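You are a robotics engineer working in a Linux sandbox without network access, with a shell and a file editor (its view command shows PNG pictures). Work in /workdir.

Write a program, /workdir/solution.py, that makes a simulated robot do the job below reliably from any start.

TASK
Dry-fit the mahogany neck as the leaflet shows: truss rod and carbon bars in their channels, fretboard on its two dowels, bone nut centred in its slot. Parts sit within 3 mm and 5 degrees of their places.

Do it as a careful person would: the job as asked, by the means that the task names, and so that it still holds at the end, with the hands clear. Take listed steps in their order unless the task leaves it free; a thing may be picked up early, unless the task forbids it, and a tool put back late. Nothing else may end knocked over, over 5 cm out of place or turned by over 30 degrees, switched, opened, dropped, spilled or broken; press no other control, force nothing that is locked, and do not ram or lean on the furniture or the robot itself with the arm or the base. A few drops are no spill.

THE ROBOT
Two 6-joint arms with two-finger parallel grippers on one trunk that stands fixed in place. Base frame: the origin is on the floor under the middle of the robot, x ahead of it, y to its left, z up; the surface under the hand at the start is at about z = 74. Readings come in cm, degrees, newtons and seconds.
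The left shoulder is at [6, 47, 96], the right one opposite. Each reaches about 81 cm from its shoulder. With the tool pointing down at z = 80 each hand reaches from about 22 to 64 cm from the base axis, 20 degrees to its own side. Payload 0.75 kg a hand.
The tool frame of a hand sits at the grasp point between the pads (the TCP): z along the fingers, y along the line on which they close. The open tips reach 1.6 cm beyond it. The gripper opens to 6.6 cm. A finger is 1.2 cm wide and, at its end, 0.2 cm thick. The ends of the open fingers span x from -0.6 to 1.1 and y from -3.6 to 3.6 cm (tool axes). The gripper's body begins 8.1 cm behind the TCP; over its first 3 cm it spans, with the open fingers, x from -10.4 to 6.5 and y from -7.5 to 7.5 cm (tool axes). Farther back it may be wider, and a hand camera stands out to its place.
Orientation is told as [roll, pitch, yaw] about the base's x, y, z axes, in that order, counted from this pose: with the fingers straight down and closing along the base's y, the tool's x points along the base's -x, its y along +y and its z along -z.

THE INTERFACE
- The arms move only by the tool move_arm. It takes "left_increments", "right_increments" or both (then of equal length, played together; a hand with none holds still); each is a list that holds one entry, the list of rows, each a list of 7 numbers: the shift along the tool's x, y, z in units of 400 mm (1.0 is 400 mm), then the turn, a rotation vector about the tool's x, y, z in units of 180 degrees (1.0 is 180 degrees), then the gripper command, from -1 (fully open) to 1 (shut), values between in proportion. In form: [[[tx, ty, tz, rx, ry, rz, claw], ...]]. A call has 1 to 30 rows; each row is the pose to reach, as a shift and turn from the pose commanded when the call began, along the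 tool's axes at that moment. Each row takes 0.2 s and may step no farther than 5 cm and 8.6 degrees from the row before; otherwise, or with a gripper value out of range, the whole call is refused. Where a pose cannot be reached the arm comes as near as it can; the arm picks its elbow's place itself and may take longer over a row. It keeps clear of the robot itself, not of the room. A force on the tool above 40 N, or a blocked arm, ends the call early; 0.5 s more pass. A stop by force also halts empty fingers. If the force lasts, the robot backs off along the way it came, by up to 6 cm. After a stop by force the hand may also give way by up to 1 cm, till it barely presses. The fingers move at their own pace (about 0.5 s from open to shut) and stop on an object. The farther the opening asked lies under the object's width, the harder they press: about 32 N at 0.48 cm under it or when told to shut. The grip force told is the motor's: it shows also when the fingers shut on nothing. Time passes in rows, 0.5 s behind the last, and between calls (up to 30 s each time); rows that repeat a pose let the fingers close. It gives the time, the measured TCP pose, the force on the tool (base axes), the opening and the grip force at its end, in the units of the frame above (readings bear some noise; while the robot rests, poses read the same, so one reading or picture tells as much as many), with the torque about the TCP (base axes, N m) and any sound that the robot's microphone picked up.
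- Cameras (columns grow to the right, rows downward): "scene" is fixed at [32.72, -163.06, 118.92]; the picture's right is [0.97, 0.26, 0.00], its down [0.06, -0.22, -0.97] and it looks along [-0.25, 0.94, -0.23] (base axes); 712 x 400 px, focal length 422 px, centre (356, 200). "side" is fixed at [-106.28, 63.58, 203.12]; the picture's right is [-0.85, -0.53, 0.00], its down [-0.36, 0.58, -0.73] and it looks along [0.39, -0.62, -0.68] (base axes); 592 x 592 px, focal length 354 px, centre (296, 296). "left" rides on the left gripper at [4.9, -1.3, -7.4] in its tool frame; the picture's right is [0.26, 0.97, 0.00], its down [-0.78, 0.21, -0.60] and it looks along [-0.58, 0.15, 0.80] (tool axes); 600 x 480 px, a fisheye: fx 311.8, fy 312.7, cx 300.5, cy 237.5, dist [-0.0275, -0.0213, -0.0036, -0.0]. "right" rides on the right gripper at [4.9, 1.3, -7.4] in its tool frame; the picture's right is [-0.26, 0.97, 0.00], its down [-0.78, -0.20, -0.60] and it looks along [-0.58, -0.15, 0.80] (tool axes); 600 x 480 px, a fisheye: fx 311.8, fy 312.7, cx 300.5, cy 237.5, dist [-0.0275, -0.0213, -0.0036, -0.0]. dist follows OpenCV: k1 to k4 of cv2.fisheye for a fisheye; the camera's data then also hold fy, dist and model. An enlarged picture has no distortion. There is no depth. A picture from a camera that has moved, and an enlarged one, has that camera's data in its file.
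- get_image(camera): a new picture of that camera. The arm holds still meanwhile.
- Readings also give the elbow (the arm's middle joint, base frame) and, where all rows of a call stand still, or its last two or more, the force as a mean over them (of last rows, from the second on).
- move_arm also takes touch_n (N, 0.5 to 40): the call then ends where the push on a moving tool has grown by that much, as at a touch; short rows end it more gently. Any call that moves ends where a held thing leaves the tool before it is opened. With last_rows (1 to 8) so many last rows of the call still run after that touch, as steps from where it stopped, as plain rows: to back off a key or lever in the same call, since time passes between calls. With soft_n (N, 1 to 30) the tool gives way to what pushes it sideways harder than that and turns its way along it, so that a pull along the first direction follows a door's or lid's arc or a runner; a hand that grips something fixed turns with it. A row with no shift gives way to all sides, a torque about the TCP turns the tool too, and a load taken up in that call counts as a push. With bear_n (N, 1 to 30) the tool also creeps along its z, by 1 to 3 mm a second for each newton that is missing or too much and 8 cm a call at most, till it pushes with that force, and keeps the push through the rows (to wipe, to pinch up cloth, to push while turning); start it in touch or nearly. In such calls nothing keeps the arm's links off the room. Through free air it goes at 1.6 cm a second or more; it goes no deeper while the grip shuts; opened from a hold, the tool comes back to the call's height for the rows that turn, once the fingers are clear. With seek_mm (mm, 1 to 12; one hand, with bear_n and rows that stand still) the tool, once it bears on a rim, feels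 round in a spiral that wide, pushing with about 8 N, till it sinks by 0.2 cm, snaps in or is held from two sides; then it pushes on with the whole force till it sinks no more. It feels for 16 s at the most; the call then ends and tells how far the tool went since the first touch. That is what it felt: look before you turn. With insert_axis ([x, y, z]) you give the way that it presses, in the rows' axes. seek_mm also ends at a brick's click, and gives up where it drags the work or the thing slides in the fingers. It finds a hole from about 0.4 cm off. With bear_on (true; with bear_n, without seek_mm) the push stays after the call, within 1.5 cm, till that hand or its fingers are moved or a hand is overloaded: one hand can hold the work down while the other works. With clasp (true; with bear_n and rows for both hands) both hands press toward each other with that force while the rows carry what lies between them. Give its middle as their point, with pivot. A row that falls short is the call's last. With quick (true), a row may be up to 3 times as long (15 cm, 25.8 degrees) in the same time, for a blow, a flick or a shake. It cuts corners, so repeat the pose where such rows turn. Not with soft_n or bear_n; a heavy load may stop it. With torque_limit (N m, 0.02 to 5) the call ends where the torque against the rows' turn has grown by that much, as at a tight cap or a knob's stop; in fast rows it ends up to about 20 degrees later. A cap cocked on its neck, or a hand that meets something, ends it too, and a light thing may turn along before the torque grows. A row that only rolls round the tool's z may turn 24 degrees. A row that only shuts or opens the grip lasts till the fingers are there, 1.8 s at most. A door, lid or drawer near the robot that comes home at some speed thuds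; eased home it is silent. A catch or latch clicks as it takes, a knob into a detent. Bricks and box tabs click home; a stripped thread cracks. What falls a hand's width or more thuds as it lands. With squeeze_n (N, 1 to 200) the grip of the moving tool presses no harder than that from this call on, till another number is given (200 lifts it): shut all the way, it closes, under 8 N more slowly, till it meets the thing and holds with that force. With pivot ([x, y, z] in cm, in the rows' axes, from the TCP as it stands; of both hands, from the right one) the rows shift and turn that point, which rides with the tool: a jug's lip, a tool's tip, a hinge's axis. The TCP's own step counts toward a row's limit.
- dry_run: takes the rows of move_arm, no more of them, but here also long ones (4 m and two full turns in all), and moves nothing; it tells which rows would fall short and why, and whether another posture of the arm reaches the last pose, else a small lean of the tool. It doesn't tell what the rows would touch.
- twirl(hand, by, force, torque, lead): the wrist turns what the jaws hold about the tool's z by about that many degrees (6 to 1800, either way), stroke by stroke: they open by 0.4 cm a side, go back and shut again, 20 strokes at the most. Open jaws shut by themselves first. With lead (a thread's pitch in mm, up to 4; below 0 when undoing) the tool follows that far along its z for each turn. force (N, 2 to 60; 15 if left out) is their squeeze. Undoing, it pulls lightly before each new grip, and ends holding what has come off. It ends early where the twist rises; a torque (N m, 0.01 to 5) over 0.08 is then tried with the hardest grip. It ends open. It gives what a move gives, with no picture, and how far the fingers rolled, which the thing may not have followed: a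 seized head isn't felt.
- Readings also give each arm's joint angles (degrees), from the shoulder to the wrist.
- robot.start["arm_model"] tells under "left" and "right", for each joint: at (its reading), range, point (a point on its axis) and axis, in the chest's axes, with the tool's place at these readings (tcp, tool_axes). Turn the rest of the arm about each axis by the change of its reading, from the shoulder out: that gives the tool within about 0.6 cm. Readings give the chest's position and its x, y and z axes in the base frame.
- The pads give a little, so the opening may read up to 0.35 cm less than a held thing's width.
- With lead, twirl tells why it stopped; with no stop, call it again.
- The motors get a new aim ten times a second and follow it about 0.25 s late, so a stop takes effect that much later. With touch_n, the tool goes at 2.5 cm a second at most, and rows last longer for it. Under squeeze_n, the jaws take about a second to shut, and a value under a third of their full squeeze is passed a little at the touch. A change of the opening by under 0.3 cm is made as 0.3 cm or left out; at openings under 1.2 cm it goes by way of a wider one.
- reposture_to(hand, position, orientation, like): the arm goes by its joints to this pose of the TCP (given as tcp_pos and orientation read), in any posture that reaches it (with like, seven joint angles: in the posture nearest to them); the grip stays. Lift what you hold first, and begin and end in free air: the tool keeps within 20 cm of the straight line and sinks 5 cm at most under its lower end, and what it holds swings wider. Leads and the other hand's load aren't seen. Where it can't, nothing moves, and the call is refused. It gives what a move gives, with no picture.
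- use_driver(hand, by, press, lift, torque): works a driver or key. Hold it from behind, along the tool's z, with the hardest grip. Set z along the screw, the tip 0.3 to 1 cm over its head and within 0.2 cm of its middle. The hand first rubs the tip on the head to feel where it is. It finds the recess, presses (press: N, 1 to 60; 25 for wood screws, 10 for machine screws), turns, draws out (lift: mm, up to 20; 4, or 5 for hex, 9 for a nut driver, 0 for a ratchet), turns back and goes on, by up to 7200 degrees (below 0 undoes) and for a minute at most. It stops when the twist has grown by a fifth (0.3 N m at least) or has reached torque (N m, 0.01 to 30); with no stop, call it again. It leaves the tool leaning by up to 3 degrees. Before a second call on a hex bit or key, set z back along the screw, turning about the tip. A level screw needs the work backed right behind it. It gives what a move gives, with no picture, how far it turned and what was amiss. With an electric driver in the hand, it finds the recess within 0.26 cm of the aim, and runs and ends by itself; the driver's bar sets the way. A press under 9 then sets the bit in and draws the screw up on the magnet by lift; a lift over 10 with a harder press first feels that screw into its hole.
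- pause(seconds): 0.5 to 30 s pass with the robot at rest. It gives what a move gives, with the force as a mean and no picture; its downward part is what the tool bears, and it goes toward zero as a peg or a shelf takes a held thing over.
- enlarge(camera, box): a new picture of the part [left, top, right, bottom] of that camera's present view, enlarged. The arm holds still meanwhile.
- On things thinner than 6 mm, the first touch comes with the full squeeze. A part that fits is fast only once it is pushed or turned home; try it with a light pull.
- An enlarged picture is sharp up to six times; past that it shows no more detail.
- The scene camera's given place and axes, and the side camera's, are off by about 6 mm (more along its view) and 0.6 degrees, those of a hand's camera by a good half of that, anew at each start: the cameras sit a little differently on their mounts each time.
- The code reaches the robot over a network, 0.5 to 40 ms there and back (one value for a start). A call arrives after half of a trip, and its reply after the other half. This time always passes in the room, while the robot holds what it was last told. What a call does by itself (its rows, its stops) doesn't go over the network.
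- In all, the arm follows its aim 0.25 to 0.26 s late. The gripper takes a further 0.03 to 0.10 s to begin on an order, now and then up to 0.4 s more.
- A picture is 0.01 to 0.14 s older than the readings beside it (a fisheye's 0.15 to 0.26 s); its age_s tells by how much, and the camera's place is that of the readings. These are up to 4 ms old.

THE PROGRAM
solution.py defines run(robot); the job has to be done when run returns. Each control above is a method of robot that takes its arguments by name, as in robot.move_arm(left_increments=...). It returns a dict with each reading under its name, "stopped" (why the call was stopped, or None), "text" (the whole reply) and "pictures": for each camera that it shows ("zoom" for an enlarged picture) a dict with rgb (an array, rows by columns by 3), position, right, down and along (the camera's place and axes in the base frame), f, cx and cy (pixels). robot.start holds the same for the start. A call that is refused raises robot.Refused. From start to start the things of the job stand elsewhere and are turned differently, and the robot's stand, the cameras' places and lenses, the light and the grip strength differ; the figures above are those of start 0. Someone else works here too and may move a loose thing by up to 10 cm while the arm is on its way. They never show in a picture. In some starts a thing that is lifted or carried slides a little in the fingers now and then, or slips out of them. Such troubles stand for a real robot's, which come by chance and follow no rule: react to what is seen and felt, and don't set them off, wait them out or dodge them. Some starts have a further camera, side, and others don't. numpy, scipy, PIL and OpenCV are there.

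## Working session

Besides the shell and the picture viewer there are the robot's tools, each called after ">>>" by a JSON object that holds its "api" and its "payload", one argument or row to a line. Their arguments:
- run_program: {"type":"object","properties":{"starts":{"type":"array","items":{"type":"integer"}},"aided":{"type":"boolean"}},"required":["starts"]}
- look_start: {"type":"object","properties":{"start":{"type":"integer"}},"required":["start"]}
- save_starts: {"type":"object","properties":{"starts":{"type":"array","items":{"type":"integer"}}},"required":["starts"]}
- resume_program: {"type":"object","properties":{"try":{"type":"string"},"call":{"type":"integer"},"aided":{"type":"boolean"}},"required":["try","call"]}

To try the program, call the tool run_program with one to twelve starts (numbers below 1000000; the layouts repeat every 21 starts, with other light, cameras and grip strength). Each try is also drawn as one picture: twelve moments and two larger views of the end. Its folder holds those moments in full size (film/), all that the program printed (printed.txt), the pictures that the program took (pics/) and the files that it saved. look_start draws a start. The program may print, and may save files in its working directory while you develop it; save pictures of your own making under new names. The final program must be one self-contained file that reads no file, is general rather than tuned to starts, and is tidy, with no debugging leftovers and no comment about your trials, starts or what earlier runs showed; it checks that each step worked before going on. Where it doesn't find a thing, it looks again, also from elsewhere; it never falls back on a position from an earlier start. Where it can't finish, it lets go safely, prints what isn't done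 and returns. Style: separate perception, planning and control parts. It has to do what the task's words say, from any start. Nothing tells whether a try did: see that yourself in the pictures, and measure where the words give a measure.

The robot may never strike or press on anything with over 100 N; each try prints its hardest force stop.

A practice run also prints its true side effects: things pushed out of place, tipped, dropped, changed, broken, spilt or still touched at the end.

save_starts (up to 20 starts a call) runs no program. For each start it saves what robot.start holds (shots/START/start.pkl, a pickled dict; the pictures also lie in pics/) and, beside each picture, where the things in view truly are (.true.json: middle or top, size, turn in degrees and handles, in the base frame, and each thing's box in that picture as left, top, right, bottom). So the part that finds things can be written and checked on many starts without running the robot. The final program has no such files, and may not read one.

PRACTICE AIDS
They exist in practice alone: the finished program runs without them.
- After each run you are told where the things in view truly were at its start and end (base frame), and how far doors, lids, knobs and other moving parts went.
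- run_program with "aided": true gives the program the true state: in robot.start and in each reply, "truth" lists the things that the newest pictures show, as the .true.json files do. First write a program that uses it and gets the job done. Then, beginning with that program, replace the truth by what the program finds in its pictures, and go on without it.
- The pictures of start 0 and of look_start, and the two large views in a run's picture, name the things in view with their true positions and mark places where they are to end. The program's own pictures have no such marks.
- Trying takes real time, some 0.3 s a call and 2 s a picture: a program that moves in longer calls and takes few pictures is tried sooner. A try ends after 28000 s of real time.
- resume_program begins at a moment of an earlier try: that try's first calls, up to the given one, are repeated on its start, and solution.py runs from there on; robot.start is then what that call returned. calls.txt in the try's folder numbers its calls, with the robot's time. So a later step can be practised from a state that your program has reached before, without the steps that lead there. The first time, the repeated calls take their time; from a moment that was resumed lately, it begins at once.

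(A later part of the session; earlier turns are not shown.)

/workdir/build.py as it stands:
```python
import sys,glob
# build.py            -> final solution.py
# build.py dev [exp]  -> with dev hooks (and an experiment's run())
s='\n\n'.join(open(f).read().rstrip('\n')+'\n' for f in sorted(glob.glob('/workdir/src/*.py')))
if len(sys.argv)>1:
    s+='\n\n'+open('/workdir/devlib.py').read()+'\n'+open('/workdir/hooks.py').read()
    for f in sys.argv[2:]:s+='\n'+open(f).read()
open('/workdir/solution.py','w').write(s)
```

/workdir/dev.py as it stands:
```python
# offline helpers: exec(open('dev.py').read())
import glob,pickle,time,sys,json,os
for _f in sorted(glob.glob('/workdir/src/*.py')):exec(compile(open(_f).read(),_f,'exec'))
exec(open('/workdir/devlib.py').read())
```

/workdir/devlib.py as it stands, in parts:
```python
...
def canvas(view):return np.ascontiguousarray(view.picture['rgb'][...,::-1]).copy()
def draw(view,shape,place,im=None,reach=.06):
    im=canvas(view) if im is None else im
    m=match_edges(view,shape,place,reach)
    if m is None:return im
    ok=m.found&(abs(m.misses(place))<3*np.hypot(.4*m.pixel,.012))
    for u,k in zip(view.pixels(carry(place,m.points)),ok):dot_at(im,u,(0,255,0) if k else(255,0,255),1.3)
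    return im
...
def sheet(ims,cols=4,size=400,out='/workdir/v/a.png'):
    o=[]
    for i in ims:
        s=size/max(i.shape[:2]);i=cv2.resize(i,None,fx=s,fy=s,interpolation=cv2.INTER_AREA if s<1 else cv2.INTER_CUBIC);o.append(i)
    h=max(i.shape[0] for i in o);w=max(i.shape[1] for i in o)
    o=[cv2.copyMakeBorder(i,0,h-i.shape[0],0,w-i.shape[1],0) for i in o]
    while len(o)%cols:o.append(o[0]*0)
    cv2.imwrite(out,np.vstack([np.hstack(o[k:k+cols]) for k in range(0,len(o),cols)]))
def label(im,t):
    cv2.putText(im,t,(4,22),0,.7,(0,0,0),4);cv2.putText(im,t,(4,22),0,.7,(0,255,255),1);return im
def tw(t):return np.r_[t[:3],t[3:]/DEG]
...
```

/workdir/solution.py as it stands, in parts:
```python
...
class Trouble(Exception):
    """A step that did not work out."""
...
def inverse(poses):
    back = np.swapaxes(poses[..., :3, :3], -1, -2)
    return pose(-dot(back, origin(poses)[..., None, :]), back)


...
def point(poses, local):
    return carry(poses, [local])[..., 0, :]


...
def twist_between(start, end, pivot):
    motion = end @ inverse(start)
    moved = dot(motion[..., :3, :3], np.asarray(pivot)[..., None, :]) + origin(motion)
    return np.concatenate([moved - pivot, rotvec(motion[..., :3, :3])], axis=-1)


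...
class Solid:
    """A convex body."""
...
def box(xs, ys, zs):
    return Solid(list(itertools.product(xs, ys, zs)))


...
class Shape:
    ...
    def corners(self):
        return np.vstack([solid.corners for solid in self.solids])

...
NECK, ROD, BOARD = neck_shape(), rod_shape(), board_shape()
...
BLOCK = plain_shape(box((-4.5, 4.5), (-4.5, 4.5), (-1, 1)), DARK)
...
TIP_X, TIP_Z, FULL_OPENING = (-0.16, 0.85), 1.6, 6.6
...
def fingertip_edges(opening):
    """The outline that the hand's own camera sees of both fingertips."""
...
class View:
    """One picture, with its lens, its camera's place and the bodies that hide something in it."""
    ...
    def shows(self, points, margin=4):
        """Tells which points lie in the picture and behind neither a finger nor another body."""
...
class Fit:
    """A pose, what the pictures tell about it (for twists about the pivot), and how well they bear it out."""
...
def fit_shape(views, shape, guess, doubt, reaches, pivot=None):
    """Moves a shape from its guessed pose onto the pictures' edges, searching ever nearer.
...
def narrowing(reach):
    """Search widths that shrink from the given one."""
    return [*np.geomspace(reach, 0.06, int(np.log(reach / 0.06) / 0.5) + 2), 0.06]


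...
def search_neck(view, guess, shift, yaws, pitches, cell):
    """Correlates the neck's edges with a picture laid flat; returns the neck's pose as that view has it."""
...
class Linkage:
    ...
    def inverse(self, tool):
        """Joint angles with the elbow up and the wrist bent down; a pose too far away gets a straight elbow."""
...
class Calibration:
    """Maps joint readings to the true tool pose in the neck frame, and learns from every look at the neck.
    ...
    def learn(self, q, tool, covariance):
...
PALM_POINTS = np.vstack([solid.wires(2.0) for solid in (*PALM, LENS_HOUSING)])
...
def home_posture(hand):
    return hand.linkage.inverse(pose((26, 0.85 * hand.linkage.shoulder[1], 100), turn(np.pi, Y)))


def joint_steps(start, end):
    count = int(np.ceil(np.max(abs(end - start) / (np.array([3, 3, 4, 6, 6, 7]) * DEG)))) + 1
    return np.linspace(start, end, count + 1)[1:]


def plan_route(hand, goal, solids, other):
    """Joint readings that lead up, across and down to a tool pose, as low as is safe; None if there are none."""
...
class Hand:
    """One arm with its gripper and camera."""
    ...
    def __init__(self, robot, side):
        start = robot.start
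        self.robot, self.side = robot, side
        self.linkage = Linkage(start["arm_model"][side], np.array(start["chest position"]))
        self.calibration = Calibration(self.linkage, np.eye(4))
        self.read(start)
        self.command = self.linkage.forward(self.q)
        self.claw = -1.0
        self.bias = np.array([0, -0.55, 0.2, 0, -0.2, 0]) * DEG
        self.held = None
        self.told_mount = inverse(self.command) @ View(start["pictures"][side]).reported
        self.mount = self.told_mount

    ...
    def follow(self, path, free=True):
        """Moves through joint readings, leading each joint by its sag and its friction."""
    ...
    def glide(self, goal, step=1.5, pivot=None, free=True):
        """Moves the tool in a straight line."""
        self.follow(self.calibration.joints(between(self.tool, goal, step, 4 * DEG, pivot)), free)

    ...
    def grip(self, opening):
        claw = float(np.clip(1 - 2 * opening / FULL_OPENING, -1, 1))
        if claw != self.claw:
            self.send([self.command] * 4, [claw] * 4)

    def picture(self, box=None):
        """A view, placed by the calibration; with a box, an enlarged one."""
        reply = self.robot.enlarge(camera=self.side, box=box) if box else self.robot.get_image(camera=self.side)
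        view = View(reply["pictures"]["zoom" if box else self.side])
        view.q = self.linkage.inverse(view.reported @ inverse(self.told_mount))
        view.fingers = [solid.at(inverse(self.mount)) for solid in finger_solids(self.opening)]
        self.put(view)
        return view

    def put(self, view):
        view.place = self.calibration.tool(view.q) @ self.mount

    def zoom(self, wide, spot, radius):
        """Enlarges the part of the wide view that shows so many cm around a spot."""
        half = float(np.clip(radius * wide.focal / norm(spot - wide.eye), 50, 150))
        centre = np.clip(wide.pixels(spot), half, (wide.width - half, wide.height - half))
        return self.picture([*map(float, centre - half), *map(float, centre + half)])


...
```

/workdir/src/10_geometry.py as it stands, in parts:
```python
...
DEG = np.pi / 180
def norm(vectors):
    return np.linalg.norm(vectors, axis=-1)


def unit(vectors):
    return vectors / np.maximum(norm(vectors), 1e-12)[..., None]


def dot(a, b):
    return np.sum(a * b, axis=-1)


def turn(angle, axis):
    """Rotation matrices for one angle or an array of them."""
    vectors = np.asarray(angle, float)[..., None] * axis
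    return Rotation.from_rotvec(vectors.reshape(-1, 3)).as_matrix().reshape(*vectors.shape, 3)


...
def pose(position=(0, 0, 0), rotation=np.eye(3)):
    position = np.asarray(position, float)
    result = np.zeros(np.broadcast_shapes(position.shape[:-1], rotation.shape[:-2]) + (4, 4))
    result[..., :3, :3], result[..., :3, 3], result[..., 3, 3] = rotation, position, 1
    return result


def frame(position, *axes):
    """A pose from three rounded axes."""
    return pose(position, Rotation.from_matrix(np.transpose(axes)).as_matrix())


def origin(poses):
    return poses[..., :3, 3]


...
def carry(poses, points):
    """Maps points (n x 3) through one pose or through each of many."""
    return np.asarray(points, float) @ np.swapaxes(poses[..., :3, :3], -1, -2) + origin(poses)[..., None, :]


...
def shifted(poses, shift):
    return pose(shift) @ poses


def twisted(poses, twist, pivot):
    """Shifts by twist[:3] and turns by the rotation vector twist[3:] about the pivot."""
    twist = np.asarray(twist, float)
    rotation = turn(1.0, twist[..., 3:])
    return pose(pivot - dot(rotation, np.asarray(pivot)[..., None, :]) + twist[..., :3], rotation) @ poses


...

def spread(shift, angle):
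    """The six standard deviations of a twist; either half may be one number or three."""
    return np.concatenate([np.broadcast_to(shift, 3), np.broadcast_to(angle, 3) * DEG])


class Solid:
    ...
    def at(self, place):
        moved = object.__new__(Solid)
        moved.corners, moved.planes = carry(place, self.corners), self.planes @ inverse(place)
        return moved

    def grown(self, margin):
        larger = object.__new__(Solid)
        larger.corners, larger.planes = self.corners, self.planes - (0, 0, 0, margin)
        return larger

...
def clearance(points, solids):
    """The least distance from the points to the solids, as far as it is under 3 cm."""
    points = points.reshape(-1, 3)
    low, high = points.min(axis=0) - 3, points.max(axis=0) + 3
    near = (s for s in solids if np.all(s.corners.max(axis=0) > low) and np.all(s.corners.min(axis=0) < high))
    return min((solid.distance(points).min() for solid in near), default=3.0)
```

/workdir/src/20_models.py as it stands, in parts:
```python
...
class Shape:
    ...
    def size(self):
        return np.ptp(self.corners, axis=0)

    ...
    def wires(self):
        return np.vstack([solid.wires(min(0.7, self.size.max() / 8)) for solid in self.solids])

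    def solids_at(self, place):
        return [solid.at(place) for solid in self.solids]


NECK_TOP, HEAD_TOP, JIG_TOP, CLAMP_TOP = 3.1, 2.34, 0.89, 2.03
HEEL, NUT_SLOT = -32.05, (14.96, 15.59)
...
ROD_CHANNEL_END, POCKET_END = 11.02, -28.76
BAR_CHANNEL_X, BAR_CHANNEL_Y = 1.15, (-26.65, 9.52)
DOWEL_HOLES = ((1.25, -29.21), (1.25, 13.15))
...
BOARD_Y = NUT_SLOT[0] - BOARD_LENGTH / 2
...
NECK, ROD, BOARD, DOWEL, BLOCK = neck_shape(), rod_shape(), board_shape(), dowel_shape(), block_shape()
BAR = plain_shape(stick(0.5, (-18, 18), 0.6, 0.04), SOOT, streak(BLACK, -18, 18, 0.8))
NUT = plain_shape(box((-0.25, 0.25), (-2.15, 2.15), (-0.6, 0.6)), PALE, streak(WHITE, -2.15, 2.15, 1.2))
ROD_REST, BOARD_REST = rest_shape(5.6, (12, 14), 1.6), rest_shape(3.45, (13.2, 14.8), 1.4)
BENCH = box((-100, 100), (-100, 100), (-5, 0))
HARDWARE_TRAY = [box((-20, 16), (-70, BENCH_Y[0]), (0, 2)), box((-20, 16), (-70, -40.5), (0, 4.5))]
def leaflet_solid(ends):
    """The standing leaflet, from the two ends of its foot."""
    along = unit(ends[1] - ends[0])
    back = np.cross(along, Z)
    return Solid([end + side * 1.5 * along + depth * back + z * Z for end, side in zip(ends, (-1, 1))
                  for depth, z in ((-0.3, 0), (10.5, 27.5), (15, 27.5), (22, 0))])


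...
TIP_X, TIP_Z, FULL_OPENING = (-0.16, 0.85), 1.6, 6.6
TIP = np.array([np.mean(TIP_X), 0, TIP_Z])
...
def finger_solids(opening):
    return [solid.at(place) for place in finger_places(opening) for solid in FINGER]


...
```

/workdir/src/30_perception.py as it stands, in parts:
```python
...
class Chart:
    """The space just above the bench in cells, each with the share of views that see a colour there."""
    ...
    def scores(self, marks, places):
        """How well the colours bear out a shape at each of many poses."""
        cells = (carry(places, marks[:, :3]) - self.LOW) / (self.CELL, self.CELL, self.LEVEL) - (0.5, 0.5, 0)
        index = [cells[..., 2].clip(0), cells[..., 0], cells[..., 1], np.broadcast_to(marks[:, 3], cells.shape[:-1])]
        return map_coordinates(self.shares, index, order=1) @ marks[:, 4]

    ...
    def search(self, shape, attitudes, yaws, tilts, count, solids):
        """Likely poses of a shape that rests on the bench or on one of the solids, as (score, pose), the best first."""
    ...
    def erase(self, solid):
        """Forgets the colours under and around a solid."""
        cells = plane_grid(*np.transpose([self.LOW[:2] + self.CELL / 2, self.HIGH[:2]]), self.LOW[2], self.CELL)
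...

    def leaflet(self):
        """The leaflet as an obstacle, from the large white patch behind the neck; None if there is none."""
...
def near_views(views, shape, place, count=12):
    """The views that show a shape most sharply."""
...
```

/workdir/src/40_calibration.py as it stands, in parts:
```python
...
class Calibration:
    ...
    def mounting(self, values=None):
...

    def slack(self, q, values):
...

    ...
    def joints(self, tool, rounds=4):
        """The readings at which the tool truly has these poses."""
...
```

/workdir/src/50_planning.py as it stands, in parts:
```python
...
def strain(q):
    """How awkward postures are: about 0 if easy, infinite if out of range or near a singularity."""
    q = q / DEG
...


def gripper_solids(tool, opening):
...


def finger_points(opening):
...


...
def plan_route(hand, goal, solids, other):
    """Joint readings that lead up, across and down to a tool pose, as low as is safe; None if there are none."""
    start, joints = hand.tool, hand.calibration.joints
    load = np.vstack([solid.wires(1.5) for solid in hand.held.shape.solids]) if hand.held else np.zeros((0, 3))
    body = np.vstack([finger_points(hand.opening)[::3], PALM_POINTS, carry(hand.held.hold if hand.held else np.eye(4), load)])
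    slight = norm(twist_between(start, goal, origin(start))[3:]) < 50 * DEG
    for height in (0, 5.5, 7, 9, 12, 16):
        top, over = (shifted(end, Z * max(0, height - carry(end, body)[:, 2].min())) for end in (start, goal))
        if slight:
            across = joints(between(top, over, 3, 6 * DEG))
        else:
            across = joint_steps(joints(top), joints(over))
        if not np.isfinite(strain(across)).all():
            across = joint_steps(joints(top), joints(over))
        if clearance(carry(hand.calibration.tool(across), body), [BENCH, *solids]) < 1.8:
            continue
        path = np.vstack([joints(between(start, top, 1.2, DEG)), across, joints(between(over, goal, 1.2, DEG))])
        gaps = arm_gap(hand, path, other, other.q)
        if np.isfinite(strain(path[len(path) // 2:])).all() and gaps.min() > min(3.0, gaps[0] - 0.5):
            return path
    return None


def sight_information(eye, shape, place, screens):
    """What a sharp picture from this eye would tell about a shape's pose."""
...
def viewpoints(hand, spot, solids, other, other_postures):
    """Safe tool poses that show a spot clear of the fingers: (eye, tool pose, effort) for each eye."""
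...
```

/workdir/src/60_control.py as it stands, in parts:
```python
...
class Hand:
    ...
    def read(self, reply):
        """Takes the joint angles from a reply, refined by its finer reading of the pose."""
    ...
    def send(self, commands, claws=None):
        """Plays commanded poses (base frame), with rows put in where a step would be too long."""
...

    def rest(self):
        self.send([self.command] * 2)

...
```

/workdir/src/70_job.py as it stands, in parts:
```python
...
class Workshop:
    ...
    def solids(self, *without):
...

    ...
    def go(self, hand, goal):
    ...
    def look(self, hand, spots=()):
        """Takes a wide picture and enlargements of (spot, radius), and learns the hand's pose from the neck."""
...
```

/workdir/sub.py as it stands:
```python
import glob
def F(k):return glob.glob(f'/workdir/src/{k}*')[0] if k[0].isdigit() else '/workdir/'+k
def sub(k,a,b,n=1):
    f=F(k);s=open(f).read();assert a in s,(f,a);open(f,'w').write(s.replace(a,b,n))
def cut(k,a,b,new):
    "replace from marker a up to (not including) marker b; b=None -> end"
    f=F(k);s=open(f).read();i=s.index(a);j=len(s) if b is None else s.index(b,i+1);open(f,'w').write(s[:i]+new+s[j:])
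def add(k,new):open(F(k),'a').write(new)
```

```bash
cd /workdir && cat > src/25_parts.py <<'EOF'
# ======================================================================================================
# The parts: where each belongs, how it can lie, and how it can be gripped
# ======================================================================================================
UPRIGHT, HALF_TURN, UPSIDE_DOWN = np.eye(3), turn(np.pi, Z), turn(np.pi, Y)
POINTING_DOWN = np.array([[0, 1, 0], [1, 0, 0], [0, 0, -1.0]])
GRASP = np.dtype([("tool", float, (4, 4)), ("width", float), ("cost", float)])


def signed(*values):
    return (0, *values, *np.negative(values))


def pinches(shape, headings, depth, pitches, offsets=(0,), rolls=(0,), skews=(0,), corner=1.0, cost=0.0, lever=1.0):
    """Grasps from above, in the part's frame.

    The pads close along x turned by the heading. A point of the tips' edge, from their middle (corner 0)
    to their lower corner (1), lies so deep under the part's top and so far along y from its centre.
    """
    table = np.array(list(itertools.product(headings, pitches, rolls, skews, offsets)), float)
    heading, pitch, roll, skew = table[:, :4].T * DEG
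    rotation = turn(heading, Z) @ POINTING_DOWN @ turn(roll, X) @ turn(skew, Z) @ turn(pitch, Y)
    centres, solid = table[:, 4:] * Y, shape.solids[0]
    slopes = rotation[..., 1] * (1, 1, 0) @ solid.planes[:, :3].T
    width = 2 * (-solid.heights(centres) / np.maximum(slopes, 1e-6)).min(axis=1)
    edge = TIP - np.outer(np.clip(rotation[:, 2, 0] * 4, -1, 1), X) * corner * np.ptp(TIP_X) / 2
    height = shape.size[2] / 2 - depth - width / 2 * abs(np.sin(roll))
    grasps = np.zeros(len(table), GRASP)
    grasps["tool"] = pose(centres + np.outer(height, Z) - dot(rotation, edge[:, None]), rotation)
    grasps["width"] = width + 1.2 * abs(np.sin(skew))
    grasps["cost"] = cost + pitch ** 2 + (roll / 0.14) ** 2 + (skew / 0.25) ** 2 + (table[:, 4] / lever) ** 2
    return grasps[grasps["width"] < FULL_OPENING - 0.35]


@dataclass(eq=False)
class Kind:
    """A kind of part. It sinks so deep into its seat, and gets in if its marks are within their slack."""
    name: str
    shape: Shape
    goals: list
    seat: float
    marks: list
    slack: list
    grasps: np.ndarray
    symmetries: np.ndarray
    attitudes: tuple
    yaws: np.ndarray
    tilts: np.ndarray

    @property
    def long(self):
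        return self.shape.size.max() > 10

    @property
    def spots(self):
        """The points that are worth a close look."""
        return np.array(self.marks[:2] if self.long else [(0, 0, 0)], float)


def part_kinds():
    """The parts in the leaflet's order."""
    pitches, alone, slight = signed(10, 20, 30, 38, 45, 50), pose()[None], np.arange(-4, 4.1, 0.5)
    rod = Kind("truss rod", ROD, [pose((0, ROD_CHANNEL_END - 0.12 - 21.4, NECK_TOP - 0.45))], 0.9,
               [(0, -18.4, -0.45), (0, 21.4, -0.45)], [(0.03, 0.07, 0.12)] * 2,
               pinches(ROD, (0, 180), 0.48, pitches, signed(1, 2, 3), signed(4, 8), lever=2.5),
               alone, (UPRIGHT,), np.arange(360), slight)
    bar = Kind("carbon bar", BAR, [pose((x, np.mean(BAR_CHANNEL_Y), NECK_TOP - 0.3)) for x in (BAR_CHANNEL_X, -BAR_CHANNEL_X)],
               0.6, [(0, -18, -0.3), (0, 18, -0.3)], [(0.03, 0.05, 0.1)] * 2,
               pinches(BAR, (0, 180), 0.34, pitches, signed(2, 4, 6, 8, 10), signed(4, 8), lever=8),
               alone, (UPRIGHT,), np.arange(-90, 90), slight)
    rolled = pose(rotation=np.concatenate([turn(np.arange(0, 360, 10) * DEG, Z) @ end for end in (UPRIGHT, UPSIDE_DOWN)]))
    dowel = Kind("dowel", DOWEL, [pose((*hole, NECK_TOP - 0.3)) for hole in DOWEL_HOLES], 1.2,
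                 [(0, 0, -0.9), (0, 0, 0.9)], [(0.03, 0.03, 0.12), (0.07, 0.07, 0.12)],
                 np.concatenate([pinches(DOWEL, [0], 0.6, signed(10, 20, 30, 38, 45, 50, 55), corner=0.5),
                                 pinches(DOWEL, [0], 0.35, (-50, -45, -40, 40, 45, 50), corner=-0.4, cost=1.5)]),
                 rolled, (UPRIGHT, turn(np.pi / 2, X)), np.arange(0, 180, 20), np.zeros(1))
    board = Kind("fretboard", BOARD, [pose((0, BOARD_Y, NECK_TOP + 0.3))], 0.6,
                 [*((x, y - BOARD_Y, -0.3) for x, y in DOWEL_HOLES), (-2.5, 0, -0.3)],
                 [(0.04, 0.04, 0.1), (0.04, 0.04, 0.1), (0.2, 0.2, 0.1)],
                 pinches(BOARD, (0, 180), 0.5, pitches, signed(1, 2, 3), signed(3, 7, 11, 15), signed(6, 12, 18, 24), lever=2),
                 alone, (UPRIGHT,), np.arange(360), np.zeros(1))
    turned = pose(rotation=np.array([UPRIGHT, HALF_TURN, UPSIDE_DOWN, HALF_TURN @ UPSIDE_DOWN]))
    nut = Kind("nut", NUT, [pose((0, np.mean(NUT_SLOT), NECK_TOP + 0.3), turn(np.pi / 2, Z))], 0.3,
               [(0, -2.15, -0.6), (0, 2.15, -0.6), (0, 0, 0.6)], [(0.08, 0.035, 0.08)] * 2 + [(0.15, 0.06, 0.1)],
               np.concatenate([pinches(NUT, [0], 0.4, (*pitches, 54, -54), signed(0.8, 1.5), signed(4, 8, 12), lever=2),
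                               pinches(NUT, [90], 0.35, pitches, corner=0.6, cost=1.5),
                               pinches(NUT, [90], 0.5, (-45, 45), corner=-0.4, cost=2.5)]),
               turned, (UPRIGHT, turn(np.pi / 2, Y)), np.arange(0, 180, 5), np.arange(-40, 41, 5))
    return rod, bar, dowel, board, nut


KINDS = ROD_KIND, BAR_KIND, DOWEL_KIND, BOARD_KIND, NUT_KIND = part_kinds()


@dataclass(eq=False)
class Part:
    """A part, with its pose as far as known, its pose in the tool frame while held, and its goal once seated."""
    kind: Kind
    place: np.ndarray = None
    hold: np.ndarray = None
    goal: np.ndarray = None

    @property
    def shape(self):
        return self.kind.shape
EOF
cat > /tmp/p.py <<'EOF'
exec(open('/workdir/sub.py').read())
add('50','''

def best_viewpoint(observer, worker, kind, place, solids):
    """The observer's tool pose that best makes up for what the worker's own camera cannot tell about a part."""
    screens = solids + gripper_solids(worker.tool, worker.opening)
    own = sight_information(origin(worker.tool @ worker.mount), kind.shape, place, screens)
    known = 0.2 * own + np.diag(spread(0.3, 4) ** -2)
    levers = carry(place, kind.marks) - origin(place)
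    slopes = np.vstack([np.hstack([np.eye(3), np.cross(lever, np.eye(3))]) for lever in levers]) / np.ravel(kind.slack)[:, None]

    def cost(option):
        eye, tool, effort = option
        fingers = [finger.at(tool) for finger in finger_solids(FULL_OPENING)]
        covariance = np.linalg.inv(known + sight_information(eye, kind.shape, place, screens + fingers))
        return effort + 1.5 * np.log(np.trace(slopes @ covariance @ slopes.T)) + norm(eye - origin(place)) / 25

    options = viewpoints(observer, origin(place), solids, worker, [worker.q])
    return [tool for _, tool, _ in sorted(options, key=cost)[:5]]


def open_width(width):
    return min(FULL_OPENING, width + 1.0)


def way_out(tool):
    """The steepest way up along which the pads keep their distance from what lies between them."""
    return unit(Z - tool[2, 1] * tool[:3, 1])


def finger_room(tool, width, solids):
    """The fingers' least distance from the solids between gripping and letting go."""
    return clearance(carry(tool, np.vstack([finger_points(width), finger_points(open_width(width))])), [BENCH, *solids])


def crowding(tool, width, solids, least):
    """A cost for gripping or letting go at a pose; infinite if the hand has no room there."""
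    room, above = finger_room(tool, width, solids), shifted(tool, 2.4 * way_out(tool))
    if room < least or finger_room(above, width, solids) < 0.7 or clearance(carry(tool, PALM_POINTS), [BENCH, *solids]) < 1:
        return np.inf
    return 0.1 / (room + 0.1)


@dataclass
class Transfer:
    """A way to bring a part elsewhere: the hand, the grasp, and the part's equivalent poses that go with it."""
    cost: float = np.inf
    hand: object = None
    grasp: np.ndarray = None
    start: np.ndarray = None
    goal: np.ndarray = None


def plan_transfer(hands, kind, start, goal, solids, seat, limit=25.0):
    """The cheapest grasp that both takes a part from its start and sinks it far enough into its goal."""
    best, raised = Transfer(limit), max(seat - 0.1, 0.05) * Z
    for hand in hands:
        ends = []
        for place, lift in ((start, 0 * Z), (goal, raised)):
            places = place @ kind.symmetries
            tools = shifted(places @ kind.grasps["tool"][:, None], lift)
            costs = np.full(tools.shape[:2], np.inf)
            steep = tools[..., 2, 2] < -0.52
            costs[steep] = strain(hand.calibration.joints(tools[steep], rounds=1)) + (1 + tools[steep][:, 2, 2])
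            ends.append((places, tools, costs))
        bounds = kind.grasps["cost"] + ends[0][2].min(axis=1) + ends[1][2].min(axis=1)
        for index in np.argsort(bounds)[:250]:
            if bounds[index] >= best.cost:
                break
            grasp, chosen = kind.grasps[index], []
            total = grasp["cost"]
            for (places, tools, costs), least in zip(ends, (0.06, 0.02)):
                cheapest = np.inf, None
                for variant in np.argsort(costs[index]):
                    if total + costs[index, variant] < best.cost and costs[index, variant] < cheapest[0]:
                        cost = costs[index, variant] + crowding(tools[index, variant], grasp["width"], solids, least)
                        cheapest = min(cheapest, (cost, places[variant]), key=lambda entry: entry[0])
                total += cheapest[0]
                chosen.append(cheapest[1])
            if total < best.cost:
                best = Transfer(total, hand, grasp, *chosen)
    return best if best.hand else Transfer()


def release_height(tool, width, solids, most):
    """How far above its pose at the goal the tool has to stop, so that the fingers touch nothing."""
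    heights = np.arange(0, most + 0.3, 0.03)
    return next((height for height in heights if finger_room(shifted(tool, height * Z), width, solids) > 0.03), np.inf)
''')
sub('50','''    load = np.vstack([solid.wires(1.5) for solid in hand.held.shape.solids]) if hand.held else np.zeros((0, 3))
    body = np.vstack([finger_points(hand.opening)[::3], PALM_POINTS, carry(hand.held.hold if hand.held else np.eye(4), load)])
''','''    body = np.vstack([finger_points(hand.opening)[::3], PALM_POINTS])
    if hand.held:
        body = np.vstack([body, carry(hand.held.hold, hand.held.shape.wires[::3])])
''')
sub('60','''    def rest(self):''','''    def nudge(self, shifts):
        """Plays plain shifts from the present command; unlike turns, they leave the wrist's joints at rest."""
        self.send(shifted(self.command, np.array(shifts) @ self.calibration.mounting()[:3, :3]))

    def settle(self, marks, targets, slack, up=Z, tries=14):
        """Lands again and again in the same way, correcting its aim, till points of the tool meet their targets."""
        back = self.calibration.mounting()[:3, :3].T
        aside = back.T @ np.cross(Z, unit(origin(self.command) - self.linkage.shoulder))
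        path = np.array([rise * up - off * aside for rise, off in
                         ((1.2, 0.1), (2.4, 0.6), (2.4, 0.6), (1.6, 0.3), (0.8, 0), (0.4, 0), (0.2, 0), (0, 0))])
        for attempt in range(tries + 1):
            tool = self.tool
            misses = (targets - carry(tool, marks)) / slack
            self.note("land", attempt, misses * slack)
            if attempt and abs(misses).max() < 1 + 0.08 * attempt:
                return True
            if attempt == tries:
                return False
            slopes = point_slopes(carry(tool, marks) - origin(tool)) / np.ravel(slack)[:, None]
            damping = np.diag(spread(1.0, 0.25) ** -2)
            twist = np.linalg.solve(slopes.T @ slopes + damping, slopes.T @ misses.ravel())
            twist *= 1 if attempt < 2 or abs(misses).max() > 5 else 0.5
            aim = twisted(self.command, (twist.reshape(2, 3) @ back.T).ravel(), origin(self.command))
            self.send(shifted(aim, path @ back.T))

    def note(self, *what):
        pass

    def rest(self):''')
sub('10','''def spread(shift, angle):''','''def point_slopes(levers):
    """How points at these levers from the pivot move with a small twist: three rows for each."""
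    return np.vstack([np.hstack([np.eye(3), np.cross(lever, np.eye(3))]) for lever in levers])


def spread(shift, angle):''')
sub('50','''    levers = carry(place, kind.marks) - origin(place)
    slopes = np.vstack([np.hstack([np.eye(3), np.cross(lever, np.eye(3))]) for lever in levers]) / np.ravel(kind.slack)[:, None]
''','''    slopes = point_slopes(carry(place, kind.marks) - origin(place)) / np.ravel(kind.slack)[:, None]
''')
EOF
python3 /tmp/p.py && cat > /tmp/a.py <<'EOF'
exec(open('/workdir/dev.py').read())
l=np.array([1.,2,3]);w=np.array([.01,.02,-.01]);print(point_slopes([l])@np.r_[0,0,0,w],np.cross(w,l))
print([(k.name,len(k.grasps)) for k in KINDS]);print(ROD_KIND.grasps[0],BOARD_KIND.grasps['width'].min(),NUT_KIND.grasps[-1])
EOF
python3 /tmp/a.py
```

```text
[ 0.08 -0.04  0.  ] [ 0.08 -0.04  0.  ]
[('truss rod', 910), ('carbon bar', 1430), ('dowel', 21), ('fretboard', 14430), ('nut', 540)]
([[0.0, 1.0, 0.0, 0.0], [1.0, 0.0, 0.0, -0.345], [0.0, 0.0, -1.0, 1.577868350656651], [0.0, 0.0, 0.0, 1.0]], 0.6, 0.0) 4.954255319148936 ([[-0.7071067811865475, 2.220446049250313e-16, -0.7071067811865476, 1.5181582592075178], [1.570092458683775e-16, 1.0, 1.5700924586837752e-16, -3.3709885087940656e-16], [0.7071067811865476, 0.0, -0.7071067811865475, 0.8445834405894345], [0.0, 0.0, 0.0, 1.0]], 4.3, 3.116850275068085)
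```

```bash
cd /workdir && cat > src/70_job.py <<'EOF'
# ======================================================================================================
# The workshop: both hands, what is known of the bench, and how that knowledge is got
# ======================================================================================================
class Workshop:
    """The two hands and what is known of the things on the bench."""
    SURVEY = (((0, 24), (0, 0)), ((-17, 27), (-11, 6)), ((-16, 8), (-12, -4)), ((-13, 18), (10, 0)),
              ((-10, -4), (0, -3)), ((9, 4), (-2, -4)), ((10, 26), (0, 8)), ((10, 16), (-14, 0)))

    def __init__(self, robot):
        self.hands = [Hand(robot, "right"), Hand(robot, "left")]
        self.parts = [Part(kind) for kind in KINDS for _ in kind.goals]
        self.leaflet = leaflet_solid(np.array([(15, -35, 0), (15, 35, 0)]))
        self.stands = {}
        self.surveys = 0

    def other(self, hand):
        return self.hands[hand is self.hands[0]]

    def solids(self, *without):
        """All known bodies on the bench, but for the given parts or the neck."""
        things = [(NECK, pose())] * (NECK not in without) + list(self.stands.items())
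        things += [(part.shape, part.place) for part in self.parts if part.place is not None and part not in without]
        return [self.leaflet, *HARDWARE_TRAY, *(solid for shape, place in things for solid in shape.solids_at(place))]

    def park(self, hand):
        hand.grip(FULL_OPENING)
        if origin(hand.tool)[2] < 14 and hand.calibration.tools:
            hand.rise(14 - origin(hand.tool)[2])
        hand.follow(joint_steps(hand.q, home_posture(hand)))

    def go(self, hand, *goals):
        """Moves a hand to the first of the tool poses that it can get to; the other hand makes way if it is free."""
        other = self.other(hand)
        for last in (False, True):
            routes = (plan_route(hand, goal, self.solids(hand.held), other) for goal in goals)
            route = next((route for route in routes if route is not None), None)
            if route is not None:
                return hand.follow(route)
            if last or other.busy:
                raise Trouble(f"there is no way for the {hand.side} hand")
            self.park(other)

    def look(self, hand, spots=()):
        """Takes a wide picture and enlargements of (spot, radius), and finds the hand's true pose from the neck."""
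        other = self.other(hand)
        arm = gripper_solids(other.tool, other.opening)
        wide = hand.picture()
        wide.screens = arm
        views = [wide] + [hand.zoom(wide, np.array(spot, float), radius) for spot, radius in spots
                          if wide.shows(spot + np.array([0 * Z, X, -X, Y, -Y]) * radius / 3, 25).sum() > 1]
        for view in views:
            view.screens = [solid.grown(0.06) for solid in self.solids(NECK)] + arm
        tool, doubt = hand.calibration.tool(wide.q), hand.calibration.doubt(wide.q)
        error = np.sqrt(np.trace(doubt[:3, :3]) + np.trace(doubt[3:, 3:]) * wide.eye[2] ** 2)
        fit = fit_shape(views, NECK, pose(), 4 * doubt, narrowing(0.3), origin(tool))
        if error > 0.45 or fit.quality < 0.6:
            guess = search_neck(wide, pose(), 2 + min(2 * error, 4), np.arange(-4, 4.1, 1), (-3, 0, 3), 0.15)
            second = fit_shape(views, NECK, guess, 4 * doubt + np.diag(spread(0.5, 1) ** 2), narrowing(0.5), origin(tool))
            fit = max(fit, second, key=lambda fit: fit.quality)
        self.note("look", hand, views, fit, error)
        if fit.quality > 0.55 and fit.count > 120:
            covariance = np.linalg.inv(fit.information + np.diag(spread(3, 6) ** -2))
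            hand.calibration.learn(wide.q, inverse(fit.place) @ tool, covariance)
            for view in views:
                view.place = inverse(fit.place) @ view.place
        for view in views:
            view.screens = arm
        return views

    def note(self, *what):
        pass

    def calibrate_camera(self, hand):
        """Finds the camera's true place on the hand from the fingertips in its picture."""
        wide = hand.picture()
        tips = [hand.zoom(wide, point(hand.tool, (0.3, y, 1.0)), 1.7) for y in (-3.3, 3.3)]
        for view in tips:
            view.place, view.fingers = hand.told_mount, []
        fit = fit_shape(tips, Shape([], fingertip_edges(hand.opening)), pose(), spread(0.4, 0.4), narrowing(0.9),
                        origin(hand.told_mount))
        hand.mount = inverse(fit.place) @ hand.told_mount
        return fit.support > 0.8

    def sight_neck(self, hand, guesses, shift, closely):
        """Starts the hand's calibration afresh from a search for the neck; returns the fit."""
        wide, fits = hand.picture(), []
        for guess in guesses:
            guess = search_neck(wide, guess, shift, np.arange(-15, 15.1, 1.5), (-3, 0, 3), 0.3)
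            guess = search_neck(wide, guess, 3, np.arange(-2, 2.1, 0.5), (-2, -1, 0, 1, 2), 0.15)
            fits.append(fit_shape([wide], NECK, guess, spread(1.5, 3), narrowing(0.6), wide.eye))
            if fits[-1].quality > 0.75:
                break
        fit = max(fits, key=lambda fit: fit.support + fit.quality)
        if closely:
            spots = [point(fit.place, (0, y, NECK_TOP)) for y in ((13, 26) if self.end_of(hand) > 0 else (-29, -22))]
            views = [wide] + [hand.zoom(wide, spot, 7) for spot in spots]
            fit = fit_shape(views, NECK, fit.place, spread(1.5, 3), narrowing(0.6), wide.eye)
        self.note("first", hand, [wide], fit)
        if fit.support > 0.55 and fit.count > 100:
            neck = inverse(hand.calibration.mounting()) @ fit.place
            seen = inverse(fit.place) @ hand.calibration.tool(wide.q)
            level = pose((*origin(neck)[:2], 74), turn(np.arctan2(neck[1, 0], neck[0, 0]), Z))
            hand.calibration = Calibration(hand.linkage, inverse(level))
            hand.calibration.learn(wide.q, seen, np.diag(spread(0.2, 0.4) ** 2))
        return fit

    def find_neck(self, hand):
        """Ties the hand's camera to its fingertips, and the arm to the neck."""
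        side = np.sign(hand.linkage.shoulder[1])
        for x, y, lean in ((40, 16, 14), (44, 24, 20), (36, 8, 6), (40, 32, 12), (46, 12, 22), (30, 20, 0)):
            hand.calibration = Calibration(hand.linkage, pose())
            tool = pose((x, side * y - 8, 98), turn(np.pi - lean * DEG, Y))
            hand.follow(joint_steps(hand.q, hand.linkage.inverse(tool)))
            hand.rest()
            if not self.calibrate_camera(hand):
                continue
            self.sight_neck(hand, [pose((53, -10, 74), turn(heading, Z)) for heading in (0, np.pi)], 24, False)
            if not hand.calibration.tools:
                continue
            self.view_from(hand, np.array([-2, 21 * self.end_of(hand) - 3, NECK_TOP]), 28 * Z)
            fit = self.sight_neck(hand, [pose()], 12, True)
            if fit.quality > 0.65 and fit.cross_count > 25:
                return
        hand.calibration = Calibration(hand.linkage, pose())
        raise Trouble("the neck was not found")

    def end_of(self, hand):
        """+1 for the hand at the neck's head, -1 for the one at its heel."""
        return np.sign(hand.linkage.shoulder[1] * hand.calibration.base[1, 1])

    def view_from(self, hand, spot, offset):
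        """Brings the hand's camera near to a place beside a spot, and turns it to the spot."""
        other = self.other(hand)
        options = viewpoints(hand, spot, self.solids(), other, [other.q])
        options.sort(key=lambda option: option[2] + norm(option[0] - spot - offset) / 3)
        hand.grip(FULL_OPENING)
        self.go(hand, *(tool for _, tool, _ in options[:5]))
        hand.rest()

    def survey(self):
        """Pictures of the whole bench, each place from several sides, and from other sides at each call."""
        views, swing = [], turn(self.surveys * 100 * DEG, Z)
        self.surveys += 1
        for hand in self.hands:
            self.park(self.other(hand))
            if not hand.calibration.tools:
                self.find_neck(hand)
            mirror = (1, self.end_of(hand), 1)
            for place, offset in self.SURVEY:
                spot = np.array([*place, 0.0]) * mirror
                self.view_from(hand, spot, swing @ (*offset, 27) * mirror)
                views += self.look(hand, [(spot + 6 * Y, 11), (spot - 6 * Y, 11)])
        return views

    def take_stock(self):
        """Finds the stands and every part that is not seated."""
        views = self.survey()
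        loose = [part for part in self.parts if part.goal is None]
        for view in views:
            view.screens = NECK.solids[:3]
        chart = Chart(views)
        self.leaflet = chart.leaflet() or self.leaflet
        chart.erase(self.leaflet)
        for shape, yaws in ((BLOCK, np.arange(0, 90, 3)), (ROD_REST, np.arange(-90, 90, 2))):
            for score, place in chart.search(shape, [UPRIGHT], yaws, [0], 4, [])[:1]:
                if score > 0.55 and place[2, 3] + shape.corners[:, 2].min() < 0.35:
                    self.stands[shape] = fit_shape(near_views(views, shape, place), shape, place,
                                                   spread((0.5, 0.5, 0.2), (0.05, 0.05, 3)), narrowing(0.4)).place
        earlier = {part: part.place for part in loose}
        for part in loose:
            part.place = None
        for kind in (BOARD_KIND, ROD_KIND, BAR_KIND, NUT_KIND, DOWEL_KIND):
            if kind is NUT_KIND:
                sticks = [carry(part.place, np.outer((-0.5, 0.5), part.shape.size * Y)) for part in self.parts
                          if part.kind in (ROD_KIND, BAR_KIND) and part.place is not None]
                for view in views:
                    view.screens = NECK.solids[:3]
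                chart = Chart(views, sticks)
                chart.erase(self.leaflet)
            for part in (part for part in loose if part.kind is kind):
                part.place = self.identify(kind, chart, views, earlier[part])
                self.note("found", part)
                if kind is BOARD_KIND and BOARD_REST not in self.stands and part.place is not None:
                    self.stands[BOARD_REST] = pose(origin(part.place) * (1, 1, 0), levelled(part.place))

    def identify(self, kind, chart, views, earlier):
        """The pose of one more part of a kind, or None."""
        solids = self.solids()
        supports = solids + [box((-40, 40), (-50, 50), (0, 1.4))] * (kind is BOARD_KIND)
        found = chart.search(kind.shape, kind.attitudes, kind.yaws, kind.tilts, 12 if kind.long else 40, solids)
        if kind is BOARD_KIND:
            found = chart.search(kind.shape, kind.attitudes, kind.yaws, kind.tilts, 4, supports) + found
        guesses = [place for score, place in found[:5] if score > 0.15] + [earlier] * (earlier is not None)
        candidates = []
        for guess in guesses:
            for view in views:
                view.screens = solids
            fit = fit_shape(near_views(views, kind.shape, guess), kind.shape, guess, kind.doubt, narrowing(0.4))
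            if clearance(origin(fit.place), self.solids(NECK)) > 0.1:
                candidates.append((fit.quality * min(1, fit.count / 30) + chart.scores(kind.shape.probes, fit.place), fit))
        for merit, fit in sorted(candidates, key=lambda entry: -entry[0])[:3]:
            self.note("candidate", kind, merit, fit)
            if not kind.long and merit > 0.5:
                fit = self.inspect(kind, fit.place)
            if fit.quality > 0.6 and merit > (0.9 if kind.long else 0.5):
                return fit.place
        return None

    def inspect(self, kind, place):
        """Fits a small part to close pictures from two sides."""
        hand = min(self.hands, key=lambda hand: norm(point(hand.calibration.mounting(), hand.linkage.shoulder) - origin(place)))
        self.park(self.other(hand))
        views = []
        for offset in ((-14, 0, 20), (0, 16 * self.end_of(hand), 19)):
            self.view_from(hand, origin(place), np.array(offset))
            views += self.look(hand, [(origin(place), 4)])
        for view in views:
            view.screens = self.solids()
        fit = fit_shape(views, kind.shape, place, 2 * kind.doubt, narrowing(0.7))
        self.note("inspect", hand, views, fit, kind)
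        return fit if fit.count > 30 else Fit(place, fit.information)

    def watch(self, worker, part, place):
        """Brings the free hand to where it sees a part well."""
        observer = self.other(worker)
        observer.grip(FULL_OPENING)
        self.go(observer, *best_viewpoint(observer, worker, part.kind, place, self.solids(part)))
        observer.rest()

    def measure(self, worker, part, doubt, pivot):
        """Fits a part to fresh pictures of both hands; the doubt is for twists about the pivot."""
        kind, views = part.kind, []
        for hand in self.hands:
            spots = list(carry(part.place, kind.spots))
            if hand is worker and kind.long:
                spots.append(point(hand.tool, TIP))
            views += self.look(hand, [(spot, 3.5) for spot in spots])
        for view in views:
            view.screens = view.screens + self.solids(part)
        fit = fit_shape(views, kind.shape, part.place, doubt, narrowing(0.5), pivot)
        for twist in kind.slips if fit.quality < 0.75 else ():
            guess = part.place @ twisted(pose(), twist, point(inverse(part.place), pivot))
            fit = max(fit, fit_shape(views, kind.shape, guess, doubt, narrowing(0.5), pivot), key=lambda fit: fit.quality)
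            if fit.quality > 0.8:
                break
        self.note("measure", worker, views, fit, part)
        if fit.quality < 0.5 or fit.count < 30:
            raise Trouble(f"the {kind.name} is not where it should be")
        part.place = fit.place
        if worker.held is part:
            part.hold = inverse(worker.tool) @ part.place
EOF
cat > src/80_job.py <<'EOF'
# ======================================================================================================
# The job: takes each part to its seat, and checks every step
# ======================================================================================================
class Fitter(Workshop):
    def pick(self, part, transfer):
        """Takes a part and lifts it clear."""
        hand, grasp, kind = transfer.hand, transfer.grasp, part.kind
        part.place, width = transfer.start, grasp["width"]
        up = way_out(part.place @ grasp["tool"])
        hand.grip(open_width(width))
        self.go(hand, shifted(part.place @ grasp["tool"], 3 * up))
        hand.busy = True
        self.watch(hand, part, part.place)
        self.measure(hand, part, kind.doubt, origin(part.place))
        tool = part.place @ grasp["tool"]
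        if finger_room(tool, width, self.solids(part)) < -0.03:
            raise Trouble(f"there is no room to grip the {kind.name}")
        tips = np.array([(x, side * hand.opening / 2, TIP_Z) for x in TIP_X for side in (-1, 1)])
        above = 0.9 + width * abs(tool[2, 1])
        hand.glide(shifted(tool, above * up))
        hand.settle(tips, carry(tool, tips) + above * up, np.full(tips.shape, 0.1), up)
        hand.nudge(np.outer(np.linspace(0, -above, 5)[1:], up))
        hand.settle(tips, carry(tool, tips), np.tile((0.08, 0.08, 0.04), (4, 1)), up, first=0)
        slip = twist_between(inverse(grasp["tool"]), inverse(hand.tool) @ part.place, TIP) * (1, 0, 1, 0, 1, 0)
        hand.grip(0)
        hand.held, part.hold = part, twisted(inverse(grasp["tool"]), slip, TIP)
        self.note("gripped", hand, part)
        self.check_grip(hand, width)
        hand.rise(2.5, up)
        self.check_grip(hand, width)

    def check_grip(self, hand, width):
        if not width - 0.42 < hand.opening < width + 0.4 or hand.squeeze < 5:
            raise Trouble(f"the {hand.held.kind.name} is not in the fingers")

    def measure_held(self, hand):
        part, turned = hand.held, np.kron(np.eye(2), hand.tool[:3, :3])
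        part.place = hand.tool @ part.hold
        self.measure(hand, part, turned @ np.diag(spread((0.3, 0.08, 0.3), (1.5, 4, 1.5)) ** 2) @ turned.T, point(hand.tool, TIP))

    def hover(self, hand, goal, height, scale=1):
        """Settles the held part so far above its goal."""
        part = hand.held
        hand.settle(carry(part.hold, part.kind.marks), carry(goal, part.kind.marks) + height * Z,
                    scale * np.array(part.kind.slack))

    def offsets(self, part, goal):
        return carry(part.place, part.kind.marks) - carry(goal, part.kind.marks)

    def seat(self, hand, goal, width):
        """Sinks the held part into its seat and lets it go."""
        part = hand.held
        kind = part.kind
        self.go(hand, shifted(goal, (kind.seat + 1.3) * Z) @ inverse(part.hold))
        self.check_grip(hand, width)
        self.watch(hand, part, shifted(goal, (kind.seat + 0.3) * Z))
        self.measure_held(hand)
        hand.glide(shifted(goal, (kind.seat + 0.4) * Z) @ inverse(part.hold))
        for attempt in range(5):
            self.hover(hand, goal, kind.seat + 0.3, 2)
            self.measure_held(hand)
            stop = release_height(goal @ inverse(part.hold), width, self.solids(part), kind.seat)
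            self.hover(hand, goal, kind.seat + 0.2)
            hand.nudge(np.outer(np.arange(0.15, kind.seat + 0.2 - stop + 0.3, 0.15), -Z))
            self.note("sunk", hand, part, goal, stop)
            self.measure_held(hand)
            self.note("offsets", part, goal)
            if self.offsets(part, goal)[:2, 2].max() < kind.seat - 0.08 + (0 if kind.long else 0):
                break
            hand.rise(kind.seat + 0.4)
        hand.grip(open_width(width))
        hand.held = None
        hand.rise(3, way_out(hand.tool))
        part.place = goal
        self.measure(hand, part, spread(0.15, 0.4 if kind.long else 3), origin(goal))
        self.note("offsets", part, goal)
        part.goal = goal
        hand.busy = False

    def fit_one(self, kind):
        part = next(part for part in self.parts if part.kind is kind and part.goal is None)
        goal = kind.goals[sum(part.goal is not None for part in self.parts if part.kind is kind)]
        transfer = plan_transfer(self.hands, kind, part.place, goal, self.solids(part), kind.seat)
        self.note("plan", part, transfer)
        if not transfer.hand:
            raise Trouble(f"the {kind.name} is out of reach")
        self.pick(part, transfer)
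        self.seat(transfer.hand, transfer.goal, transfer.grasp["width"])


def run(robot):
    fitter = Fitter(robot)
    fitter.take_stock()
    for kind in KINDS:
        for _ in kind.goals:
            fitter.fit_one(kind)
    for hand in fitter.hands:
        fitter.park(hand)
EOF
git mv 2>/dev/null; mv src/70_job.py src/70_workshop.py
cat > /tmp/p.py <<'EOF'
exec(open('/workdir/sub.py').read())
sub('10','''def point_slopes''','''def levelled(place):
    """The part of a pose's rotation that is about the vertical."""
    return turn(np.arctan2(-place[0, 1], place[1, 1]), Z)


def point_slopes''')
sub('25','''    @property
    def spots(self):''','''    @property
    def doubt(self):
        """How far off a guess of its pose may be."""
        return spread(0.3, 1.0 if self.long else 5.0)

    @property
    def slips(self):
        """Twists in the part's frame by which it may have slid from where it is expected."""
        if self.long:
            steps = itertools.product(signed(0.7, 1.4, 2.1), signed(2, 4, 7))
            twists = [(0, along, 0, pitch * DEG, 0, 0) for along, pitch in steps]
        else:
            twists = [(0, along, 0, pitch * DEG, 0, 0) for along, pitch in itertools.product(signed(0.6), signed(15, 30))]
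        return sorted(twists, key=lambda twist: abs(twist[1]) + abs(twist[3]) * self.shape.size.max() / 2)[1:]

    @property
    def spots(self):''')
sub('60','        self.held = None\n','        self.held, self.busy = None, False\n')
sub('60','''    def nudge(self''','''    def rise(self, height, up=Z):
        """Draws the tool back in a straight line, slowly at first, as far as the arm can follow."""
        steps = np.minimum(np.cumsum(np.minimum(0.15 * 2.0 ** np.arange(16), 1.5)), height)
        path = self.calibration.joints(shifted(self.tool, np.outer(np.unique(steps), up)))
        self.follow(path, free=False)

    def nudge(self''')
sub('60','up=Z, tries=14):','up=Z, tries=14, first=1):')
sub('60','if attempt and abs(misses)','if attempt >= first and abs(misses)')
cut('60','    def put(self','    def zoom','')
sub('60','        self.put(view)\n','        view.place = self.calibration.tool(view.q) @ self.mount\n')
EOF
python3 /tmp/p.py && cat > hooks.py <<'EOF'
import sys,pickle,time,os,traceback
sys.stdout=open('out.txt','w',buffering=1)
np.set_printoptions(precision=2,suppress=True,linewidth=200)
T0=time.time();os.makedirs('dbg',exist_ok=True);NOTE=[0]
def _pp(p):return '(%.2f %.2f %.2f) y%.1f p%.1f r%.1f'%(*origin(p),np.arctan2(-p[0,1],p[1,1])/DEG,np.arcsin(p[2,1].clip(-1,1))/DEG,np.arcsin(-p[2,0].clip(-1,1))/DEG) if p is not None else 'None'
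def _vd(v):return vars(v)|dict(screens=[(s.corners,s.planes) for s in v.screens],fingers=[f.corners for f in v.fingers])
def _say(*a):print(f'[{NOTE[0]:3d} {time.time()-T0:4.0f}s]',*a)
def _note(self,kind,*a):
    if kind=='land':
        k,m=a
        if k==0:print('      land',end='')
        print(' %.0f'%(abs(m[:,:2]).max()*100)+'/%.0f'%(m[np.abs(m[:,2]).argmax(),2]*100),end='');LAND[0]=1;return
    if LAND[0]:print();LAND[0]=0
    NOTE[0]+=1
    if kind in('look','first'):
        hand,views,fit=a[:3];t=tw(twist_between(np.eye(4),fit.place,origin(hand.tool)))
        _say(f'  {kind} {hand.side} n{len(views)} sup {fit.support:.2f}/{fit.count} x {fit.cross_support:.2f}/{fit.cross_count} d',t,np.round(a[3:],2),'at',origin(hand.tool).round(0))
    elif kind in('measure','inspect'):
        hand,views,fit,p=a;k=p if kind=='inspect' else p.kind
        d=tw(twist_between(p.place,fit.place,origin(p.place))) if kind=='measure' else ''
        _say(f'{kind} {k.name} sup {fit.support:.2f}/{fit.count} x {fit.cross_support:.2f}/{fit.cross_count}',_pp(fit.place),'d',d)
        pickle.dump(dict(views=[_vd(v) for v in views],place=fit.place,kind=k.name,guess=getattr(p,'place',None)),open(f'dbg/{NOTE[0]:03d}.pkl','wb'))
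    elif kind=='found':_say('found',a[0].kind.name,_pp(a[0].place))
    elif kind=='candidate':_say('  cand',a[0].name,'%.2f q%.2f/%d'%(a[1],a[2].quality,a[2].count),_pp(a[2].place))
    elif kind=='plan':
        p,t=a
        if not t.hand:return _say('plan',p.kind.name,'NONE')
        g=t.grasp['tool'];J=t.hand.calibration.joints
        _say('plan',p.kind.name,t.hand.side,'cost %.2f'%t.cost,'tip',point(g,TIP),'z',g[:3,2],'y',g[:3,1],'w %.2f'%t.grasp['width'],'q',(J(t.start@g)/DEG).round(0),(J(t.goal@g)/DEG).round(0),'to',_pp(t.goal))
    elif kind=='gripped':_say('gripped %.2f %.0fN'%(a[0].opening,a[0].squeeze))
    elif kind=='sunk':
        h,p,g,stop=a;_say('sunk stop %.2f'%stop,'by readings',(carry(h.tool@p.hold,p.kind.marks)-carry(g,p.kind.marks)).round(2).tolist())
    elif kind=='offsets':
        p,g=a;_say('OFFSETS',p.kind.name,(carry(p.place,p.kind.marks)-carry(g,p.kind.marks)).round(2).tolist())
    else:_say(kind,*a)
LAND=[0]
Workshop.note=_note;Hand.note=_note
_run=run
def run(robot):
    try:_run(robot)
    except Exception:print();print(traceback.format_exc())
    _say('END')
EOF
cat >> devlib.py <<'EOF'
def _solid(c,p):
    s=object.__new__(Solid);s.corners,s.planes=c,p;return s
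def load_dbg(d,n):
    S=pickle.load(open(glob.glob(f'/workdir/runs/{d}*/dbg/{n:03d}.pkl')[0],'rb'));V=[]
    for e in S['views']:
        v=View(e['picture']);vars(v).update(e);v.fingers=[Solid(c) for c in e['fingers']];v.screens=[_solid(*s) for s in e['screens']];V.append(v)
    return V,S['place'],[k for k in KINDS if k.name==S['kind']][0],S
EOF
cat > show.py <<'EOF'
# show.py run n [n...] [size=..] [cols=..] [neck]
exec(open('/workdir/dev.py').read())
A=sys.argv[2:];kw=dict(a.split('=') for a in A if '=' in a);ims=[]
for n in [int(a) for a in A if a.isdigit()]:
    V,p,k,S=load_dbg(sys.argv[1],n)
    for i,v in enumerate(V):
        if 'only' in kw and str(i) not in kw['only'].split(','):continue
        if 'zoom' in A and v.picture.get('model')=='fisheye':continue
        ims.append(label(canvas(v) if 'raw' in A else draw(v,NECK,np.eye(4)) if 'neck' in A else draw(v,k.shape,p),f'{n}.{i}'))
sheet(ims,int(kw.get('cols',4)),int(kw.get('size',400)))
EOF
python3 build.py dev && python3 -c "
import ast;ast.parse(open('/workdir/solution.py').read())"
```

```text
(no output)
```

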